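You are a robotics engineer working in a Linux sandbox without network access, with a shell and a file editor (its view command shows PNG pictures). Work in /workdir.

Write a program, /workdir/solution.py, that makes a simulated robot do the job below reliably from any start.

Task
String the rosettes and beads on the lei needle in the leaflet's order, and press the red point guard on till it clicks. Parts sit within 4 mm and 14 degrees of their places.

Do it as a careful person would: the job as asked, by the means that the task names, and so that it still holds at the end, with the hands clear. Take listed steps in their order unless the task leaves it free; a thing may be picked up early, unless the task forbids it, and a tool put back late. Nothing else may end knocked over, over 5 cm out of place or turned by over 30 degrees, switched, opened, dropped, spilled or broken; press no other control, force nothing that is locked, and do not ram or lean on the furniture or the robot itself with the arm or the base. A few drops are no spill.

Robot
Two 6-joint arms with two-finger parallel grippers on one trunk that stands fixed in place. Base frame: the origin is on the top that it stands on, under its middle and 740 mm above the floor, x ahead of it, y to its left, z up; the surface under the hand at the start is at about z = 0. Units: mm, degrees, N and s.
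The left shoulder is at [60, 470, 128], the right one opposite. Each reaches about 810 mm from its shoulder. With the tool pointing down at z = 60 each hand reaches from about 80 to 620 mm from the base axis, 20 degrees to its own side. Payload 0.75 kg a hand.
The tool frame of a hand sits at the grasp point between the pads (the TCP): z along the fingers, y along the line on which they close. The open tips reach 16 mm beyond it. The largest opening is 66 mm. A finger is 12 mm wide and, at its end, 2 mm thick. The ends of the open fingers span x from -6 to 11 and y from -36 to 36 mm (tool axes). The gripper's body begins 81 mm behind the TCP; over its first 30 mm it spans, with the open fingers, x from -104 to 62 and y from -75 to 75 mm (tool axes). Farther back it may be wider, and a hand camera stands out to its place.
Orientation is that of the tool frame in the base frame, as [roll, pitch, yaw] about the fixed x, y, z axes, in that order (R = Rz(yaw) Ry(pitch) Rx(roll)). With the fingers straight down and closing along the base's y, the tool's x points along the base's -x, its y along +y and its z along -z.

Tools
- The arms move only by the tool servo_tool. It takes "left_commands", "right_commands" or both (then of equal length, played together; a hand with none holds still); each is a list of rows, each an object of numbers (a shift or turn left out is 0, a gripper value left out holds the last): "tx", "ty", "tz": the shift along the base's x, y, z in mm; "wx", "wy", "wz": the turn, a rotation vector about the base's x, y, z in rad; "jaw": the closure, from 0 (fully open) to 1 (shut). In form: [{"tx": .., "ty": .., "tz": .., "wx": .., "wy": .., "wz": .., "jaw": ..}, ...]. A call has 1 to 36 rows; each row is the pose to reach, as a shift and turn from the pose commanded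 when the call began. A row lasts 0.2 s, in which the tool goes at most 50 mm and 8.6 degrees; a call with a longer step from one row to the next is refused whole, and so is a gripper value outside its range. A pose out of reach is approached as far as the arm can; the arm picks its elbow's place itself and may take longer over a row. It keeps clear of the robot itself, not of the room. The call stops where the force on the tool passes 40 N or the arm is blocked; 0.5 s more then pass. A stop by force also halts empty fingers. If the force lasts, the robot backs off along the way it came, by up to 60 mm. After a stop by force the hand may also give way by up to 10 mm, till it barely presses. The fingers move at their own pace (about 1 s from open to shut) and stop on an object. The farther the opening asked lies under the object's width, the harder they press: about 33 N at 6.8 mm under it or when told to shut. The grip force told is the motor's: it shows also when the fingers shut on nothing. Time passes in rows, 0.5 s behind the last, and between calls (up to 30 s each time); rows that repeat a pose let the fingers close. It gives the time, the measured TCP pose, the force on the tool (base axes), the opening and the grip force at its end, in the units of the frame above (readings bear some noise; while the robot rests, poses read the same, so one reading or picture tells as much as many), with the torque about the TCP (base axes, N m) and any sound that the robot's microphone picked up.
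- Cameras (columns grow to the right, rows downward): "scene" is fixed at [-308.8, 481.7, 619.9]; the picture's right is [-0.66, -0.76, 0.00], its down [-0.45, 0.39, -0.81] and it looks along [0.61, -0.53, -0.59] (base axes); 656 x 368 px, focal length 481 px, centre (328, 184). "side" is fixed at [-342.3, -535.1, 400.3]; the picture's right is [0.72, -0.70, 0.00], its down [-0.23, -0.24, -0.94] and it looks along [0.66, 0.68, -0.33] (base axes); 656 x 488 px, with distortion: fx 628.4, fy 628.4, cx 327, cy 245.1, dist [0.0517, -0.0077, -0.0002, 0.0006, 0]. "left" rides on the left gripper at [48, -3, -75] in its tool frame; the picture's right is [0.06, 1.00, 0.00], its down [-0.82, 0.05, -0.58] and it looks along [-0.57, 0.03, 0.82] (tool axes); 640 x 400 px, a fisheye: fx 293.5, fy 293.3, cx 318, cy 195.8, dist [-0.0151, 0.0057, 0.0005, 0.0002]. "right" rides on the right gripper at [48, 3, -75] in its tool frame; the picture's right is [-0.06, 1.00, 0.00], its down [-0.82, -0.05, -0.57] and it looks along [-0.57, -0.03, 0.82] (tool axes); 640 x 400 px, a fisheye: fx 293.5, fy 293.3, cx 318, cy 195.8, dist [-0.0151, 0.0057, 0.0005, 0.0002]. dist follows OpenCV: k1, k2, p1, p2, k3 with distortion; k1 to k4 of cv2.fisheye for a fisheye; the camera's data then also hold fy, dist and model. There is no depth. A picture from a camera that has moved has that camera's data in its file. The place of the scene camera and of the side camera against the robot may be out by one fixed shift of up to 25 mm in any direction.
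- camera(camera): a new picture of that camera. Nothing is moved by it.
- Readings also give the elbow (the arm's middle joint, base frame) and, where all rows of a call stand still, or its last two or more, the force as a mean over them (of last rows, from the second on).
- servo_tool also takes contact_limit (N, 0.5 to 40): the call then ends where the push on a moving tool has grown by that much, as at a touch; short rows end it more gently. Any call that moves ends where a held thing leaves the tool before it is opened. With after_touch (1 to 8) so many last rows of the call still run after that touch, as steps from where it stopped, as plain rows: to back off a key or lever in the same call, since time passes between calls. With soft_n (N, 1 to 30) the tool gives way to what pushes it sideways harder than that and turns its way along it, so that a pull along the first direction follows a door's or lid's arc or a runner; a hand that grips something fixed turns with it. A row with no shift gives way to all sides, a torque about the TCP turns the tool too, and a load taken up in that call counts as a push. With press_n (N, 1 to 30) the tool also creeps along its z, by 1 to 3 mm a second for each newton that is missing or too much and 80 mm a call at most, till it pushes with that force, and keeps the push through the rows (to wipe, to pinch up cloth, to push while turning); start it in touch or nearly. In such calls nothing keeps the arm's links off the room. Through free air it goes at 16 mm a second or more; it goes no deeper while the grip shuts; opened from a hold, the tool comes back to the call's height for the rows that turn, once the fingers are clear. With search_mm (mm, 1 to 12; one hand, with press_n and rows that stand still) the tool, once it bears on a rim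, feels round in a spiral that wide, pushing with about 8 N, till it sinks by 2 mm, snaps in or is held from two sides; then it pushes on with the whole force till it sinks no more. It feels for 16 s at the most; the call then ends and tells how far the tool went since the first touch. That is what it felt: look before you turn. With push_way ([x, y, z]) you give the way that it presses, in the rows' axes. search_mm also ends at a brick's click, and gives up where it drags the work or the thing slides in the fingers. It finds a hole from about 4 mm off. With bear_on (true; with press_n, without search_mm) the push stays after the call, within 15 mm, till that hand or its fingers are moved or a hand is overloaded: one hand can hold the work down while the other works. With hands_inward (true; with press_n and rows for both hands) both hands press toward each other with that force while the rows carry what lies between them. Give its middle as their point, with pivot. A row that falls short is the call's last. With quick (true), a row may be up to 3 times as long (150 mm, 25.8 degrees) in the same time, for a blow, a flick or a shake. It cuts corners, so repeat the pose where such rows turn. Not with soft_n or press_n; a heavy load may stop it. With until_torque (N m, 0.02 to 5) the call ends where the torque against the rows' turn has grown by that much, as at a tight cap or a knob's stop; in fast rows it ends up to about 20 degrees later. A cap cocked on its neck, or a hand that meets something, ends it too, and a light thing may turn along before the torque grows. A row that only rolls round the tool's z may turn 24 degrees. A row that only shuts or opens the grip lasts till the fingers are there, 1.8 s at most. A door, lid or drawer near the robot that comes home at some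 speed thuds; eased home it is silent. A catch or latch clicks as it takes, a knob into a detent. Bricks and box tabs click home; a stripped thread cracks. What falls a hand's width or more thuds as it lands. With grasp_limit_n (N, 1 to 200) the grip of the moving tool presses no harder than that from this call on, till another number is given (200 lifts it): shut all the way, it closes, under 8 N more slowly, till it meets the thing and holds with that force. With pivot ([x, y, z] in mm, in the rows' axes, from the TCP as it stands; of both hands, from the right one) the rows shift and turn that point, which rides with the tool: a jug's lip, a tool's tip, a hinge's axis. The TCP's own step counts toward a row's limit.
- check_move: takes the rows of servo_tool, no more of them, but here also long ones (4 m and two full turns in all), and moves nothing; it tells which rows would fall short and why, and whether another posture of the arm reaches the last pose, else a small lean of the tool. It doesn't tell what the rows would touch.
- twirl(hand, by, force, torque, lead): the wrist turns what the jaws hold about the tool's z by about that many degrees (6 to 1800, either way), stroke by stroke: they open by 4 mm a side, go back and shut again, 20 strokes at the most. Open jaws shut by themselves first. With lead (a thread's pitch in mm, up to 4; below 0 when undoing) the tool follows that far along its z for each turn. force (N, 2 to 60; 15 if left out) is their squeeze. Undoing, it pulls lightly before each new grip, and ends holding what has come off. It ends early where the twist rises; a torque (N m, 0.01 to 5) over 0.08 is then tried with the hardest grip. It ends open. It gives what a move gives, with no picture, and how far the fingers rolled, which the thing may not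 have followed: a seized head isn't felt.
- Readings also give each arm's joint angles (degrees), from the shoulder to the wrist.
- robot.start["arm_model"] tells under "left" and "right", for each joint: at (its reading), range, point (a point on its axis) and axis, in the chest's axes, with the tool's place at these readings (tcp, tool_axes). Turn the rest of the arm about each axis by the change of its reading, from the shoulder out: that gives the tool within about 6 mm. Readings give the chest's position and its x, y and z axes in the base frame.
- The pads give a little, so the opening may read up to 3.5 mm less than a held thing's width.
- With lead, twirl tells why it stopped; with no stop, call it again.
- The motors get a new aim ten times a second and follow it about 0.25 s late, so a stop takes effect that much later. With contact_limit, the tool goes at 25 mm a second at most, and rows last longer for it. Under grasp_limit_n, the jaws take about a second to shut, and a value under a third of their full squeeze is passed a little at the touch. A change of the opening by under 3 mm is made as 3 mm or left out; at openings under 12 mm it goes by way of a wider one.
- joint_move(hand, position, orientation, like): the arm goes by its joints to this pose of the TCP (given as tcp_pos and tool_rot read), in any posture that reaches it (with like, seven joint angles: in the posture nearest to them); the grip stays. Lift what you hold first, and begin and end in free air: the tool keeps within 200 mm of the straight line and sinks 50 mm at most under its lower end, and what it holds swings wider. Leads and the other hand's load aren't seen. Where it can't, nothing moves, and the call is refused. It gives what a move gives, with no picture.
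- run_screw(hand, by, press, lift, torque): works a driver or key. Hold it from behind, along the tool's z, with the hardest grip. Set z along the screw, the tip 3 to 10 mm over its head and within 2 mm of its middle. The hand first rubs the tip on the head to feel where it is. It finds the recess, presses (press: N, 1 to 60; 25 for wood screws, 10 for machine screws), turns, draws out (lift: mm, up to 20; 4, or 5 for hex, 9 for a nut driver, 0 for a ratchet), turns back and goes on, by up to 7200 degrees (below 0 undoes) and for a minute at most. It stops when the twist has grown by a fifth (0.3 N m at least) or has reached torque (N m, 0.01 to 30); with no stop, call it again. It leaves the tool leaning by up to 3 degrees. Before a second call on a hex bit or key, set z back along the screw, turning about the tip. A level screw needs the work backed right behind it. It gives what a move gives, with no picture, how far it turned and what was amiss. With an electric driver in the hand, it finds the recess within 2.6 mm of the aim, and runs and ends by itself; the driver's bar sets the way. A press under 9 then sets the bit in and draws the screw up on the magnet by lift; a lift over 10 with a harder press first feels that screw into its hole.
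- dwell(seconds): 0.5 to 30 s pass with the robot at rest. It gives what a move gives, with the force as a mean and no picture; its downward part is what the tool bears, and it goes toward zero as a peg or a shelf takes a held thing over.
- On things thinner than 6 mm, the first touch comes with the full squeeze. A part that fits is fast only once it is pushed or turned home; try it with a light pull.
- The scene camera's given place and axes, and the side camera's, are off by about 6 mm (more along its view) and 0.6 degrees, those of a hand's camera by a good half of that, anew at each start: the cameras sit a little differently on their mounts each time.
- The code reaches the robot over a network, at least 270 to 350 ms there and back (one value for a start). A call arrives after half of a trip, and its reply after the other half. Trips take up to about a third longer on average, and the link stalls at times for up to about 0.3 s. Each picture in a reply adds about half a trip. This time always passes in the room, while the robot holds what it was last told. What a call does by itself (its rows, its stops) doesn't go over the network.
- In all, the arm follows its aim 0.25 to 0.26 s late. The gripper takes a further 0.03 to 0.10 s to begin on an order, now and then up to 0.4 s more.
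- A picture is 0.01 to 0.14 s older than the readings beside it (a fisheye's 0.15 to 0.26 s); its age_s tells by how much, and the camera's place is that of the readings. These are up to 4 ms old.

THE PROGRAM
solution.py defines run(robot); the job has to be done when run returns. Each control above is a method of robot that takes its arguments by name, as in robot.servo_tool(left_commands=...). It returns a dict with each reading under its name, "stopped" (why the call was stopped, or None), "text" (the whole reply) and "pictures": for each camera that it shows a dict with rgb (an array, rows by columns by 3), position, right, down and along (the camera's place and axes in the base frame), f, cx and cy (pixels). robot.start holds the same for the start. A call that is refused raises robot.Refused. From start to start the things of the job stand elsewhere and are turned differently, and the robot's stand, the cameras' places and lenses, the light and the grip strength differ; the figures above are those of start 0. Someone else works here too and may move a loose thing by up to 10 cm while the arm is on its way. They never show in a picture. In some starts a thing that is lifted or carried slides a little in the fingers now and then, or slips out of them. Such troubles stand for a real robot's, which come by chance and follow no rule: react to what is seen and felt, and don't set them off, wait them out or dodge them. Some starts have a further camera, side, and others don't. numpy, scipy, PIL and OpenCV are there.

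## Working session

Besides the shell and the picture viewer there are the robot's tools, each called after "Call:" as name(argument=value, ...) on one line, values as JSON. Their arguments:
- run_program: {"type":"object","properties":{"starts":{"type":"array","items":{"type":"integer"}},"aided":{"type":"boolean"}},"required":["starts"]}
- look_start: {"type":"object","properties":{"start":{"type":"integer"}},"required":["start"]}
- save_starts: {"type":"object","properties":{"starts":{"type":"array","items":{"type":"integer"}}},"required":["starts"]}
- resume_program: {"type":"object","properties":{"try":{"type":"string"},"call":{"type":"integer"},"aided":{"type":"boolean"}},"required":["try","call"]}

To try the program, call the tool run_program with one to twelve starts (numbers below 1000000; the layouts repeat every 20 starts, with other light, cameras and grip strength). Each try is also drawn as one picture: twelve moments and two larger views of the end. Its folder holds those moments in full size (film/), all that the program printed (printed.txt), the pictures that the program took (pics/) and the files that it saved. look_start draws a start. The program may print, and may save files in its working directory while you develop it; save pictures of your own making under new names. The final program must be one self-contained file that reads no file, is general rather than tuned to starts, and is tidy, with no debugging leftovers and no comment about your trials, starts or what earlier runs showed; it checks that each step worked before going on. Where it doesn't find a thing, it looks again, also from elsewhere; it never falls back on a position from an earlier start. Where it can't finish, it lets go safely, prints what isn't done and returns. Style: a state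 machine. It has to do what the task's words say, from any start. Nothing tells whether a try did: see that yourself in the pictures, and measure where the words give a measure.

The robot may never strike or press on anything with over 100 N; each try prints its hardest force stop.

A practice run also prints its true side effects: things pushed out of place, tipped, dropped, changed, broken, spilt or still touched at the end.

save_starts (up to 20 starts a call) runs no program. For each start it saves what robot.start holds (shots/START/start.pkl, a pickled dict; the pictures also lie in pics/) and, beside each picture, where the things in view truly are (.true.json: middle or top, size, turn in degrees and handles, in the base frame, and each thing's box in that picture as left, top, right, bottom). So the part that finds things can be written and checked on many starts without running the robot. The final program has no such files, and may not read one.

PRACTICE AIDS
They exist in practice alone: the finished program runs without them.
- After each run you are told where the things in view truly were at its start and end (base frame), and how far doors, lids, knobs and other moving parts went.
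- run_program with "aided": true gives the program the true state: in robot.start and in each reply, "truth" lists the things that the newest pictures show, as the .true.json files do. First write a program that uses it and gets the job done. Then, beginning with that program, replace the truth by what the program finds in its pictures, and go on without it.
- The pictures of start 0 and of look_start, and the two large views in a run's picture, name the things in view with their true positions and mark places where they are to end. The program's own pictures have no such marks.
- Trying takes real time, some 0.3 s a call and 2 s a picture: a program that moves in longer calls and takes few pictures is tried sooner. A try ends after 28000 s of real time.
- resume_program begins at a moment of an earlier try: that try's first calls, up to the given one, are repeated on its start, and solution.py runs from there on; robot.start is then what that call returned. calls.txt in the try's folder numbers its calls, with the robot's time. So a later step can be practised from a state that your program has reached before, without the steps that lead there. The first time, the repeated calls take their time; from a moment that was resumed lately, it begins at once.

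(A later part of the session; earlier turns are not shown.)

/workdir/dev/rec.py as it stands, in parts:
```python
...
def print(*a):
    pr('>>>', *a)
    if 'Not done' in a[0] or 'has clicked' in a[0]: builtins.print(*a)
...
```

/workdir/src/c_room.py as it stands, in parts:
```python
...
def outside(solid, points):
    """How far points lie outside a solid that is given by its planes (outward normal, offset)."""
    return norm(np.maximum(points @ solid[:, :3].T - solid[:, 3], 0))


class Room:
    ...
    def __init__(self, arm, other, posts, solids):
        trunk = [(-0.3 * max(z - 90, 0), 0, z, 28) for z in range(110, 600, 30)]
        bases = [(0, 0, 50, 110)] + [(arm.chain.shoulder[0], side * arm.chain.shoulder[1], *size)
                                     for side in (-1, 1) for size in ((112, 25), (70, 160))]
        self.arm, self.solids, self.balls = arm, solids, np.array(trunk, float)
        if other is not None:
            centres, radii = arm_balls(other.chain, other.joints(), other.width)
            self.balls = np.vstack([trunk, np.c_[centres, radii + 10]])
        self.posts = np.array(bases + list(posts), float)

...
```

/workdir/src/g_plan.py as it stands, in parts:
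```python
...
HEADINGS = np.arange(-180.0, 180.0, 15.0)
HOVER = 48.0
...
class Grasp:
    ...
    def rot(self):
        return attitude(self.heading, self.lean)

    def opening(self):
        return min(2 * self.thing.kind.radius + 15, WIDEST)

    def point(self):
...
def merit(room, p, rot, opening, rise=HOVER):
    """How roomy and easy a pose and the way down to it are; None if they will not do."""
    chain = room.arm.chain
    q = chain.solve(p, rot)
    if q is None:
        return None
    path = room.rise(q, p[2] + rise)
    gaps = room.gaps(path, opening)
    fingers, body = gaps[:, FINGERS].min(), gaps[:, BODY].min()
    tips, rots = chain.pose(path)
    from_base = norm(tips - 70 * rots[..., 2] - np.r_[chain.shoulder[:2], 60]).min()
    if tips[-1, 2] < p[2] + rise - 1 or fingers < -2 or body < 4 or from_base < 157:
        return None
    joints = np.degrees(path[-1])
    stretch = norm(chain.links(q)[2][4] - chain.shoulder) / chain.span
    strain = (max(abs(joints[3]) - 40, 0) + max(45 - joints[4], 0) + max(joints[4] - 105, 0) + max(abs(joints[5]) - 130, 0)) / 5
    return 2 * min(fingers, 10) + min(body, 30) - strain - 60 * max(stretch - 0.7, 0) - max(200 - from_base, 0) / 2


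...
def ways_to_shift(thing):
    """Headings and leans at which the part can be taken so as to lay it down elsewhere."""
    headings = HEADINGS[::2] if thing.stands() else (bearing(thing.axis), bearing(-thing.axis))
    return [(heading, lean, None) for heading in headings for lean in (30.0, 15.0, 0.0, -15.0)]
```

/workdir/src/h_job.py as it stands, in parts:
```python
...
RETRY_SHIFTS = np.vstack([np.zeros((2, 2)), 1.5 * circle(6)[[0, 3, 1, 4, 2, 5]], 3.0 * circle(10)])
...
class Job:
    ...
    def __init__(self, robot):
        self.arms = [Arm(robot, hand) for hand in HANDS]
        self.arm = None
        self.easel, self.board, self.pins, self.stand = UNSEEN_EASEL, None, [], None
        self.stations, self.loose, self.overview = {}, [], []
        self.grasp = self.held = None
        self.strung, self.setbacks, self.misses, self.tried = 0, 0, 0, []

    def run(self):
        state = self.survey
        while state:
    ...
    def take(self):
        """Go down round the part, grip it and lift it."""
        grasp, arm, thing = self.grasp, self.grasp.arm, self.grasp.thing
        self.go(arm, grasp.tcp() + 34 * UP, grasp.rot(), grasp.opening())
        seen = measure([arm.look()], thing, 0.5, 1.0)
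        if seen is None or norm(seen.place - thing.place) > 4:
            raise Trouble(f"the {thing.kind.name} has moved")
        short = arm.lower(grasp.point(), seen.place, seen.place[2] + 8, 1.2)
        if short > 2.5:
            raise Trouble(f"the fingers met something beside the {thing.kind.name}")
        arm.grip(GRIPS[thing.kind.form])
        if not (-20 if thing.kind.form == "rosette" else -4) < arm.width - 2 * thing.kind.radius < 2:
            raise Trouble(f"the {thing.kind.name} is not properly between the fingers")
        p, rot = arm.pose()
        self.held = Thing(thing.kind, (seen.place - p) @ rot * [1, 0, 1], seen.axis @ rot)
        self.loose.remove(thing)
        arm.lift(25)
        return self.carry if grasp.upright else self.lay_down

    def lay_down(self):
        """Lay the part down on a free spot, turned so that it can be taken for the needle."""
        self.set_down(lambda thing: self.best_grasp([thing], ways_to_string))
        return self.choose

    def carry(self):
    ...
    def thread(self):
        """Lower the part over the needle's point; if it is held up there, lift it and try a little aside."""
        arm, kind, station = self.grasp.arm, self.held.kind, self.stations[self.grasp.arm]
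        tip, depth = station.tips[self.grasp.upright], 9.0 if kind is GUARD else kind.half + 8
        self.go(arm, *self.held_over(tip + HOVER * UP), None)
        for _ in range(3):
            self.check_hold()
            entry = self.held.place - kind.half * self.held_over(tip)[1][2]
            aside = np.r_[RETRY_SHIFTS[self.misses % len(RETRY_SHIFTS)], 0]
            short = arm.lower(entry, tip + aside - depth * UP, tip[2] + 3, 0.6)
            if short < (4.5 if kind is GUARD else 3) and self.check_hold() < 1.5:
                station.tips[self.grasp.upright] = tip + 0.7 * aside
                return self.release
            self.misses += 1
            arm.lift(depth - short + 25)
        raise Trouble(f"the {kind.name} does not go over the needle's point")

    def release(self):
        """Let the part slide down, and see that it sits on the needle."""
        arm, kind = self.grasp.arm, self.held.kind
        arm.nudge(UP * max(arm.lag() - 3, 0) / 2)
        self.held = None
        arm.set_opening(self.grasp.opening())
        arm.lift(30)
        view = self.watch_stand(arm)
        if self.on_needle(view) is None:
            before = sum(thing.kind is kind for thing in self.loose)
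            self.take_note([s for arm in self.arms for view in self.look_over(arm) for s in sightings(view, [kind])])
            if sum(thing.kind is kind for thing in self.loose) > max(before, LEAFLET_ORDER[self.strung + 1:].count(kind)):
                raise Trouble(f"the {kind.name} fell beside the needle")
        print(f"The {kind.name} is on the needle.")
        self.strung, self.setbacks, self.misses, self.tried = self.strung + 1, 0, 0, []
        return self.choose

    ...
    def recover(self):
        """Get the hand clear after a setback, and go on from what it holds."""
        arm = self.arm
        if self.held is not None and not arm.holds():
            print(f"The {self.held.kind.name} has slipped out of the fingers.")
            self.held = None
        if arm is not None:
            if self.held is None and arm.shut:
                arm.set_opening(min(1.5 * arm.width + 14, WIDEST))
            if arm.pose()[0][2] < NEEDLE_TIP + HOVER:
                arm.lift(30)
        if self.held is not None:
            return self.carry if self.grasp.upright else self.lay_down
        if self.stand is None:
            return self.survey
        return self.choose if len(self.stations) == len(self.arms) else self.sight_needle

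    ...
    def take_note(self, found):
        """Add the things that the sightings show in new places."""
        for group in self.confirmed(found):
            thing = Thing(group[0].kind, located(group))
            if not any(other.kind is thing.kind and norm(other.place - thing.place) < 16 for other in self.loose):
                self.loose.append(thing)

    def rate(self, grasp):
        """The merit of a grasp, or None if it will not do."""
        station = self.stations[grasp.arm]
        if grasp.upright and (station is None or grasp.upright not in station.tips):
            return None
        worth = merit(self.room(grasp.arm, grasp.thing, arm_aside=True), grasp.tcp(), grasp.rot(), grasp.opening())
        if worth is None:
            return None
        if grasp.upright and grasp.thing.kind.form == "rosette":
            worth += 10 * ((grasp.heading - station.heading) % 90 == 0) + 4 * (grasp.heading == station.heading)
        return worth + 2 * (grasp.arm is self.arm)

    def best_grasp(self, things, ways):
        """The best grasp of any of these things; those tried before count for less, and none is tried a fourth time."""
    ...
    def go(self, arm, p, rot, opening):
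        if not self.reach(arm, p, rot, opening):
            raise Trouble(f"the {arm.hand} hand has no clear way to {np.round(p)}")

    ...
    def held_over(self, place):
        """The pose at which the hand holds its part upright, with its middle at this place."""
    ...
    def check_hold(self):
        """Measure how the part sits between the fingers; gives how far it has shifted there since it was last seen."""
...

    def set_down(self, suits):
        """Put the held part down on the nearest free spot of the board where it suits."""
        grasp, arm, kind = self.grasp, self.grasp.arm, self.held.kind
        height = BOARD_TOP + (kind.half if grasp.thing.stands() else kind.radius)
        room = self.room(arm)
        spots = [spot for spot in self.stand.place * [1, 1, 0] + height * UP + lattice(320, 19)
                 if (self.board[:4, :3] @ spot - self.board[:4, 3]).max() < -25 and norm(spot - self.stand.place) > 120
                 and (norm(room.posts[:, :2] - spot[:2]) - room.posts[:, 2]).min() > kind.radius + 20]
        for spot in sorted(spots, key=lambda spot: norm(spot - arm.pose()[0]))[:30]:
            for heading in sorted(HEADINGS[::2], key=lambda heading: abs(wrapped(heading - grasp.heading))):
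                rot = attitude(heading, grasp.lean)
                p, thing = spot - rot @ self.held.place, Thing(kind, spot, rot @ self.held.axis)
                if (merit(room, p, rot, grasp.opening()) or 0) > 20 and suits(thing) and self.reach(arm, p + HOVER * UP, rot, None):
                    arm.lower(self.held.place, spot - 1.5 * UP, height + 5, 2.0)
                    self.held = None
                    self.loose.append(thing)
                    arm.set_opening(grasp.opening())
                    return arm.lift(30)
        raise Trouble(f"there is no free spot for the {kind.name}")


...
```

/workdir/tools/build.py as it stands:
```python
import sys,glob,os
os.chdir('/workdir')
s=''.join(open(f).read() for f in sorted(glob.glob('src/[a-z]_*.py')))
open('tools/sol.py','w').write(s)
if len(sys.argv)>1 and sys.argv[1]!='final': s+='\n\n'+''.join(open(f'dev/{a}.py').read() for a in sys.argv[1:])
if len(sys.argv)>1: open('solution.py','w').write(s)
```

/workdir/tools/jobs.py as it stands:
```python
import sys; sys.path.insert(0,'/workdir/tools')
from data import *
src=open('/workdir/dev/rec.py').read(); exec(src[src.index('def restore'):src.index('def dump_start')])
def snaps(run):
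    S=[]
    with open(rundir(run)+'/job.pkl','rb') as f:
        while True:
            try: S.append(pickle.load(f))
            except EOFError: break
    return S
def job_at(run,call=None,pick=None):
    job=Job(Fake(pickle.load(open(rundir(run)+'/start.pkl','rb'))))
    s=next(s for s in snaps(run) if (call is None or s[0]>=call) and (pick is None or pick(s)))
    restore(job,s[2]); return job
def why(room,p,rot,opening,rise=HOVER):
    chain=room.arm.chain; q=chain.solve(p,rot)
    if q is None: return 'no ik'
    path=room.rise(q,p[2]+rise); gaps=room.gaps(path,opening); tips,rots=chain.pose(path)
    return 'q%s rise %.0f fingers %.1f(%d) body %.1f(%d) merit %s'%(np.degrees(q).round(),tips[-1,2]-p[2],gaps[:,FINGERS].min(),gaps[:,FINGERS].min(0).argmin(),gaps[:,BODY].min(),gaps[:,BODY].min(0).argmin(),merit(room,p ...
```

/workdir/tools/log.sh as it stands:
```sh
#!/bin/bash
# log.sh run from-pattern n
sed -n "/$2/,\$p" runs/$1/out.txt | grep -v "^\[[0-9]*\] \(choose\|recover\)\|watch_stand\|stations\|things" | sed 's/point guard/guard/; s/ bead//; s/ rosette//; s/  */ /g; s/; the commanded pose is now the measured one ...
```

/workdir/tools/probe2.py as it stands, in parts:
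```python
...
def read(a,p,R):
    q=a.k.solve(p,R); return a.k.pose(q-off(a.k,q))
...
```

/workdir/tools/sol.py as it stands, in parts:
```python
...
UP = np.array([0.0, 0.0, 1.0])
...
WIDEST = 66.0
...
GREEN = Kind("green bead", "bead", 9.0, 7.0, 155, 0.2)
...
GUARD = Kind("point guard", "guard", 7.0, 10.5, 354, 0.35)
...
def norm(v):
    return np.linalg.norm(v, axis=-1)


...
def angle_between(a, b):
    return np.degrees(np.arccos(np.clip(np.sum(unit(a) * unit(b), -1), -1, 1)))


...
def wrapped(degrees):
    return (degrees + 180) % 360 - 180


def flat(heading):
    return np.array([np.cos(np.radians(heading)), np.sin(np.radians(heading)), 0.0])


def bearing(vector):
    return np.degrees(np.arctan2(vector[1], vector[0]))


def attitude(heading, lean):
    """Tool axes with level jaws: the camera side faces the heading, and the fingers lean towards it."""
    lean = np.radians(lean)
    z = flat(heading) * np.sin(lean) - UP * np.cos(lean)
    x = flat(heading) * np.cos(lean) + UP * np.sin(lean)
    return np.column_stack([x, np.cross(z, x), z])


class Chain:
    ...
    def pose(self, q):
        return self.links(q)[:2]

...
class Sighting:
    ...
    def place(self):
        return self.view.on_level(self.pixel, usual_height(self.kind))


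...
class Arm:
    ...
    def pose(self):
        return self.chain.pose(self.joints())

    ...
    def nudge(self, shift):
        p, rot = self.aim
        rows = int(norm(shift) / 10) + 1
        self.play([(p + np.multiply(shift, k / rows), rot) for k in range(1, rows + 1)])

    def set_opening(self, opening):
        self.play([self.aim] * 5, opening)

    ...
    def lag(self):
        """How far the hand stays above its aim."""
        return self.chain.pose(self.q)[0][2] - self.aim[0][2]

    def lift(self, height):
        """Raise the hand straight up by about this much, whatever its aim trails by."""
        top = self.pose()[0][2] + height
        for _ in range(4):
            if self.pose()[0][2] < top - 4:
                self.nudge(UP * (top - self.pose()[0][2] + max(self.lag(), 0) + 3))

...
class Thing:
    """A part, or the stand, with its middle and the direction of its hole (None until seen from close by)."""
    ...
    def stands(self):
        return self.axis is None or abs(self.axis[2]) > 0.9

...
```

```bash
cd /workdir && for s in 0 8 16; do echo == $s; tools/log.sh 024_start$s "thread [01]" 400 | grep -A12 "check_hold.*guard" | grep "guard\|lower" | head -9 | cut -c1-150;  grep stations runs/024_start$s/out.txt | sed 's/np.float64//g; s/array//g'; done;  tools/log.sh 024_start12 "thread [01]" 900 | grep -A12 "check_hold.*guard" | grep "guard\|lower" | tail -12 | cut -c1-150; grep stations runs/024_start12/out.txt | sed 's/np.float64//g; s/array//g'
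```

```text
== 0
 check_hold v[49] guard: d[-0.4 0.1 -0.6] tilt 4 fit 0.16 n[31] m[0] s0.99 | err [-2.4 3.1 0.6] true [212 53 244] tilt 5
 lower 158-172 short 1.7 start [2 4 46] lag 1>10 entry 1.28 after 1.28 end [0.7 -0.4 1.7] Fz 6.3 rot 0.9
 check_hold v[50] guard: d[0.2 -0.1 -0.3] tilt 2 fit 0.17 n[31] m[0] s0.99 | err [-2.8 2.3 0.8] true [211 50 199] tilt 3
 on_needle v[51] guard: d[0.2 -1.8 -0.3] tilt 1 fit 0.07 n[60] m[0] s0.99 | err [-3.1 1.8 -0.3] true [210 50 199] tilt 0
>>> The guard is on the needle.
 press v[52, 53] guard: d[-1 0.8 3.3] tilt 1 fit 0.33 n[60, 60] m[0, 0] s0.98 | err [-0.6 4 3.3] true [210 50 199] tilt 0
 lower 185-200 short 11.7 start [0 2 41] lag -3>17 entry 1.16 after 1.16 end [-0.1 -0.5 11.7] Fz 16.5 rot 2.5
>>> The lei is strung and the guard has clicked on.
    stations [((105.0), ([209.54,  51.4 ,  21.97]), {30.0: ([209.97,  49.74, 197.  ]), 58.0: ([209.91,  50.64, 197.  ])}), ((-30.0), ([210.43,  53.21,  20.99]), {30.0: ([206.65,  53.61, 197.  ]), 58.0: ([207.4 ,  52.89, 197.  ])})]
== 8
 check_hold v[63] guard: d[-0.2 0.3 -0.3] tilt 5 fit 0.11 n[33] m[0] s0.98 | err [-1.3 0.8 -0.3] true [257 -52 241] tilt 4
 lower 220-231 short 8.6 start [-4 -2 42] lag -4>10 entry 1.45 after 1.45 end [0.8 1.1 8.6] Fz 8.4 rot 1.1
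 check_hold v[64] guard: d[-0.1 0.3 -0.6] tilt 6 fit 0.17 n[34] m[0] s0.98 | err [-2.1 0.6 -2.2] true [261 -51 237] tilt 4
 lower 234-247 short 0.3 start [-1 -1 36] lag -12>6 entry 0.68 after 1.75 end [-1.3 1.1 0.3] Fz 2.5 rot 1.0
 check_hold v[65] guard: d[-0.1 0.4 -0.5] tilt 6 fit 0.20 n[33] m[0] s0.98 | err [-1.8 2 -1.8] true [260 -50 200] tilt 2
 on_needle v[66] guard: d[1.8 1.8 -1.2] tilt 1 fit 0.08 n[60] m[0] s0.99 | err [-0 1.8 -1.2] true [260 -50 199] tilt 0
>>> The guard is on the needle.
 press v[67, 68] guard: d[1.4 -1.9 0.4] tilt 2 fit 0.12 n[60, 60] m[0, 0] s0.99 | err [-1.2 -0.2 0.4] true [260 -50 199] tilt 0
 lower 259-274 short 13.0 start [3 -1 46] lag 2>15 entry 0.54 after 0.54 end [0.1 0.5 13] Fz 15.5 rot 1.9
    stations [((105.0), ([258.13, -48.39,  21.48]), {30.0: ([258.23, -50.07, 197.  ]), 58.0: ([258.68, -49.71, 197.  ])}), ((-105.0), ([257.44, -48.35,  21.13]), {30.0: ([258.02, -46.98, 197.  ]), 58.0: ([257.7 , -48.15, 197.  ])})]
== 16
 check_hold v[66] guard: d[-0.1 -0.1 -0.6] tilt 3 fit 0.14 n[30] m[0] s0.99 | err [-1 -1.3 0.6] true [208 47 243] tilt 4
 lower 226-242 short 0.7 start [-1 -3 45] lag -1>9 entry 0.64 after 0.79 end [0.2 0.6 0.7] Fz 7.5 rot 1.4
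 check_hold v[67] guard: d[-0.1 0.1 -0.2] tilt 1 fit 0.21 n[30] m[0] s1.00 | err [-1.7 -1.2 0] true [210 50 199] tilt 2
 on_needle v[68] guard: d[1.8 1.4 -1.1] tilt 1 fit 0.07 n[60] m[0] s0.99 | err [-0.5 -1.2 -1.1] true [210 50 199] tilt 0
>>> The guard is on the needle.
 press v[69, 70] guard: d[0.6 1 2.6] tilt 0 fit 0.10 n[60, 60] m[0, 0] s0.97 | err [-2.3 2.5 2.6] true [210 50 199] tilt 0
 lower 255-273 short 11.2 start [-0 0 44] lag -0>20 entry 0.64 after 0.64 end [-0.4 0.3 11.2] Fz 17.4 rot 2.2
>>> The lei is strung and the guard has clicked on.
    stations [((105.0), ([204.76,  49.64,  20.64]), {30.0: ([207.72,  47.45, 197.  ]), 58.0: ([208.3 ,  47.92, 197.  ])}), ((-30.0), ([207.15,  51.45,  19.69]), {30.0: ([205.14,  53.17, 197.  ]), 58.0: ([206.42,  52.53, 197.  ])})]
 inspect v[96, 97] guard: d[0.8 -1.4 2.1] tilt 92 fit 0.33 n[60, 60] m[0, 0] s0.96 | err [-0.2 0.7 0.8] true [228 -54 16] tilt 90
[431] inspect 1 guard right h-106 l-15 uNone [228 -53 17]
 inspect v[98, 99] guard: d[0.5 3.3 -0.4] tilt 94 fit 0.18 n[60, 60] m[0, 0] s0.97 | err [0.3 3.9 0.4] true [228 -54 16] tilt 90
 take v[100] guard: d[0.2 0.5 -0.1] tilt 94 fit 0.17 n[60] m[0] s0.98 | err [0.5 4.4 0.4] true [228 -54 16] tilt 90
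 check_hold v[154] guard: d[-0.2 0.1 -0.7] tilt 3 fit 0.41 n[34] m[0] s0.98 | err [-0.9 4 -3.3] true [256 48 248] tilt 2
 lower 710-726 short 0.5 start [-3 -2 46] lag 0>8 entry 0.43 after 0.88 end [0.9 -0.1 0.5] Fz 2.1 rot 1.0
 check_hold v[155] guard: d[-0.1 0.2 -0.5] tilt 2 fit 0.30 n[33] m[0] s0.99 | err [-0.9 4.4 -3.5] true [260 50 202] tilt 2
 on_needle v[156] guard: d[2.2 1.7 -3.9] tilt 0 fit 0.10 n[60] m[0] s0.97 | err [1.4 3.4 -3.9] true [260 51 199] tilt 0
>>> The guard is on the needle.
 press v[157, 158] guard: d[1.9 2.1 0.8] tilt 1 fit 0.11 n[60, 60] m[0, 0] s0.96 | err [1.1 2.3 0.8] true [260 51 199] tilt 0
 lower 739-758 short 11.0 start [2 0 47] lag 3>26 entry 0.60 after 0.60 end [-0.1 -0.5 11] Fz 23.0 rot 3.3
>>> The lei is strung and the guard has clicked on.
    stations [((105.0), ([258.32,  51.72,  22.22]), {30.0: ([259.25,  52.69, 197.  ]), 58.0: ([259.16,  53.07, 197.  ])}), ((-105.0), ([259.2 ,  51.18,  22.42]), {30.0: ([259.96,  52.6 , 197.  ]), 58.0: ([259.55,  51.06, 197.  ])})]
```

```bash
cd /workdir && python3 - <<'EOF'
def sub(f,*pairs):
    s=open(f).read()
    for a,b in zip(pairs[::2],pairs[1::2]):
        assert s.count(a)==1,(f,a,s.count(a)); s=s.replace(a,b)
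    open(f,'w').write(s)
open('tools/ed.py','w').write('''def sub(f,*pairs):
    f='/workdir/'+f; s=open(f).read()
    for a,b in zip(pairs[::2],pairs[1::2]):
        assert s.count(a)==1,(f,a,s.count(a)); s=s.replace(a,b)
    open(f,'w').write(s)
''')
sub('src/c_room.py','((112, 25), (70, 160))','((111, 80), (70, 160))')
sub('src/g_plan.py',
'''    tips, rots = chain.pose(path)
    from_base = norm(tips - 70 * rots[..., 2] - np.r_[chain.shoulder[:2], 60]).min()
    if tips[-1, 2] < p[2] + rise - 1 or fingers < -2 or body < 4 or from_base < 157:
''','''    if chain.pose(path[-1])[0][2] < p[2] + rise - 1 or fingers < -2 or body < 4:
''',
''' - 60 * max(stretch - 0.7, 0) - max(200 - from_base, 0) / 2''',''' - 60 * max(stretch - 0.7, 0) - max(np.degrees(q[2]) - 140, 0)''',
'''    def opening(self):
        return min(2 * self.thing.kind.radius + 15, WIDEST)
''','''    def width(self):
        """How wide the part is between the jaws."""
        endwise = not self.thing.stands() and abs(self.thing.axis @ self.rot()[:, 1]) > 0.8
        return 2 * (self.thing.kind.half if endwise else self.thing.kind.radius)

    def opening(self):
        return min(self.width() + 15, WIDEST)
''',
'''    headings = HEADINGS[::2] if thing.stands() else (bearing(thing.axis), bearing(-thing.axis))
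''','''    turns = (0, 180, 90, -90) if thing.kind is GUARD else (0, 180, 35, -35, 145, -145)
    headings = HEADINGS[::2] if thing.stands() else wrapped(bearing(thing.axis) + np.array(turns))
''',
'''for lean in (30.0, 15.0, 0.0, -15.0)]''','''for lean in (30.0, 15.0, 0.0, -15.0, -30.0)]''')
sub('src/h_job.py','arm.width - 2 * thing.kind.radius < 2','arm.width - grasp.width() < 2',
'''        self.go(arm, *self.held_over(tip + HOVER * UP), None)
        for _ in range(3):
            self.check_hold()
''','''        for _ in range(3):
            self.go(arm, *self.held_over(tip + HOVER * UP), None)
            self.check_hold()
            if angle_between(arm.pose()[1][2], self.held_over(tip)[1][2]) > 12:
                continue
''',
'''        arm.nudge(UP * max(arm.lag() - 3, 0) / 2)
        self.held = None
        arm.set_opening(self.grasp.opening())
        arm.lift(30)
''','''        self.let_go()
''',
'''                    self.held = None
                    self.loose.append(thing)
                    arm.set_opening(grasp.opening())
                    return arm.lift(30)
''','''                    self.loose.append(thing)
                    return self.let_go()
''',
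'''    def set_down(self, suits):''','''    def let_go(self):
        """Take the weight off the held part, open the fingers and lift them clear."""
        arm = self.grasp.arm
        arm.nudge(UP * max(arm.lag() - 3, 0) / 2)
        self.held = None
        arm.set_opening(self.grasp.opening())
        arm.lift(30)

    def set_down(self, suits):''',
'''            return self.carry if self.grasp.upright else self.lay_down
        if self.stand''','''            return self.carry if self.grasp.upright and self.misses < len(RETRY_SHIFTS) else self.lay_down
        if self.stand''',
'''[thing], ways_to_string))
        return self.choose''','''[thing], ways_to_string))
        self.misses = 0
        return self.choose''',
'''        if grasp.upright and grasp.thing.kind.form == "rosette":''','''        if grasp.thing.kind is GUARD and grasp.width() > 2 * GUARD.radius:
            worth -= 25
        if grasp.upright and grasp.thing.kind.form == "rosette":''')
EOF
python3 tools/build.py; cat > /tmp/g6.py <<'EOF'
import sys,time,collections; sys.path.insert(0,'/workdir/tools')
from jobs import *
rng=np.random.default_rng(1)
job=job_at('024_start7',0,lambda s:s[1]=='choose')
g=min((t for t in job.loose if t.kind is GREEN),key=lambda t:t.place[0])
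for ax in (None,attitude(0,42)[:,0],attitude(60,10)[:,0],attitude(120,10)[:,0]):
    g.axis=ax; a=job.best_grasp([g],ways_to_string); b=job.best_grasp([g],ways_to_shift); print(g.place,[x and (round(x.heading),round(x.lean),x.upright,round(job.rate(x))) for x in (a,b)])
for run in ['024_start0','024_start7','024_start12','024_start16','024_start18']:
    job=job_at(run,0,lambda s:s[1]=='choose'); job.strung=12; g0=next(t for t in job.loose if t.kind is GUARD); C=collections.Counter(); t0=time.time()
    for i in range(40):
        g=Thing(GUARD,g0.place+rng.uniform(0,100)*flat(rng.uniform(0,360)),flat(rng.uniform(0,360)))
        if norm((g.place-job.stand.place)[:2])<70 or min(norm(p[:2]-g.place[:2]) for p in job.pins)<11: continue
        if outside(job.board[:4],g.place)>0: g.place[2]=7
        if outside(job.easel,g.place)<12: continue
        job.loose=[g]
        r='direct' if job.best_grasp([g],ways_to_string) else 'shift' if job.best_grasp([g],ways_to_shift) else 'none'
        C[r]+=1
        if r=='none': print('  ',g.place,round(bearing(g.axis)),'easel',outside(job.easel,g.place).round(),'stand',norm((g.place-job.stand.place)[:2]).round())
    print(run,C,round(time.time()-t0))
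EOF
python3 /tmp/g6.py
```

```text
[ 150.38 -366.99    8.61] [(-165, 30, 30.0, 35), (-150, 30, None, 30)]
[ 150.38 -366.99    8.61] [None, (-145, 30, None, 25)]
[ 150.38 -366.99    8.61] [None, (-155, 30, None, 28)]
[ 150.38 -366.99    8.61] [None, None]
   [378.68  75.95   7.  ] 170 easel 47.0 stand 170.0
   [379.39  81.79   7.  ] -122 easel 46.0 stand 171.0
024_start0 Counter({'direct': 20, 'shift': 15, 'none': 2}) 5
024_start7 Counter({'direct': 28, 'shift': 12}) 4
   [ 433.85 -243.12    7.  ] -30 easel 163.0 stand 342.0
024_start12 Counter({'direct': 26, 'shift': 12, 'none': 1}) 3
   [376.63 160.23   7.  ] 139 easel 36.0 stand 201.0
   [372.38 189.71   7.  ] -9 easel 40.0 stand 215.0
   [370.79 223.53   7.  ] -175 easel 42.0 stand 237.0
   [375.93 173.85   7.  ] -168 easel 37.0 stand 208.0
   [377.19 138.03   7.  ] -71 easel 35.0 stand 191.0
024_start16 Counter({'direct': 10, 'shift': 10, 'none': 5}) 4
024_start18 Counter({'direct': 24, 'shift': 14}) 5
```

```bash
cd /workdir && python3 - <<'EOF'
import sys; sys.path.insert(0,'tools'); from ed import sub
sub('src/g_plan.py','''    def width(self):
        """How wide the part is between the jaws."""
        endwise = not self.thing.stands() and abs(self.thing.axis @ self.rot()[:, 1]) > 0.8
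        return 2 * (self.thing.kind.half if endwise else self.thing.kind.radius)

    def opening(self):
        return min(self.width() + 15, WIDEST)
''','''    def endwise(self):
        """How far the jaws close along the part's hole, from 0 to 1."""
        return 0.0 if self.thing.stands() else abs(self.thing.axis @ self.rot()[:, 1])

    def opening(self):
        kind = self.thing.kind
        return min(2 * max(kind.radius, kind.half * self.endwise()) + 15, WIDEST)
''','''    turns = (0, 180, 90, -90) if thing.kind is GUARD else (0, 180, 35, -35, 145, -145)
    headings = HEADINGS[::2] if thing.stands() else wrapped(bearing(thing.axis) + np.array(turns))
''','''    headings = HEADINGS[::2]
    if thing.kind is GUARD and not thing.stands():
        headings = wrapped(bearing(thing.axis) + np.arange(0, 360, 90))
''')
sub('src/h_job.py','''        if not (-20 if thing.kind.form == "rosette" else -4) < arm.width - grasp.width() < 2:
''','''        sizes = 2 * thing.kind.radius, 28 if thing.kind.form == "rosette" else 2 * thing.kind.half
        if not min(sizes) - 3 < arm.width < max(sizes) + 2:
''','''        if grasp.thing.kind is GUARD and grasp.width() > 2 * GUARD.radius:
            worth -= 25
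''','','''        return worth + 2 * (grasp.arm is self.arm)''','''        return worth + 2 * (grasp.arm is self.arm) - 25 * grasp.endwise() ** 2''')
EOF
python3 tools/build.py; sed -i 's/        if outside(job.board\[:4\],g.place)>0: g.place\[2\]=7/        e=(job.board[:4,:3]@g.place-job.board[:4,3]).max()\n        if -4<e<11: continue\n        if e>0: g.place[2]=7/; s/range(40)/range(80)/' /tmp/g6.py; python3 /tmp/g6.py
```

```text
[ 150.38 -366.99    8.61] [(-165, 30, 30.0, 35), (-150, 30, None, 30)]
[ 150.38 -366.99    8.61] [None, (-180, 30, None, 25)]
[ 150.38 -366.99    8.61] [None, (-150, 30, None, 21)]
[ 150.38 -366.99    8.61] [None, (-180, 30, None, 6)]
024_start0 Counter({'direct': 45, 'shift': 27}) 9
024_start7 Counter({'direct': 56, 'shift': 23}) 7
   [467.69 -95.84   7.  ] -50 easel 13.0 stand 255.0
024_start12 Counter({'direct': 56, 'shift': 14, 'none': 1}) 5
   [382.82 160.61   7.  ] -57 easel 31.0 stand 207.0
024_start16 Counter({'shift': 20, 'direct': 17, 'none': 1}) 6
024_start18 Counter({'direct': 47, 'shift': 27}) 9
```

```bash
cd /workdir && for d in runs/021* runs/024*; do echo $d $(grep "real time" $d/out.txt) $(tail -1 $d/calls.txt | cut -c1-60) $(ls $d/pics | wc -l) $(stat -c %y $d/out.txt | cut -c12-19); done; du -sh runs; df -h /workdir | tail -1; python3 tools/build.py rec
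```

```text
runs/021_start0 real time 2517 cpu 66 864 1498.6 s servo_tool 428 03:41:56
runs/021_start12 real time 2143 cpu 76 832 1504.0 s servo_tool 486 03:35:40
runs/021_start7 real time 1574 cpu 46 650 949.9 s servo_tool 242 03:26:10
runs/024_start0 real time 560 cpu 18 202 349.0 s servo_tool 116 04:04:02
runs/024_start12 real time 1975 cpu 44 760 1304.3 s servo_tool 326 04:27:21
runs/024_start16 real time 802 cpu 23 275 501.1 s servo_tool 150 04:07:47
runs/024_start18 real time 1735 cpu 44 641 1200.2 s servo_tool 320 04:23:35
runs/024_start7 real time 1939 cpu 66 785 1429.9 s servo_tool 432 04:26:41
runs/024_start8 real time 719 cpu 21 276 444.5 s servo_tool 146 04:06:20
1.8G	runs
/dev/vda        252G  3.4G   78G   5% /
```

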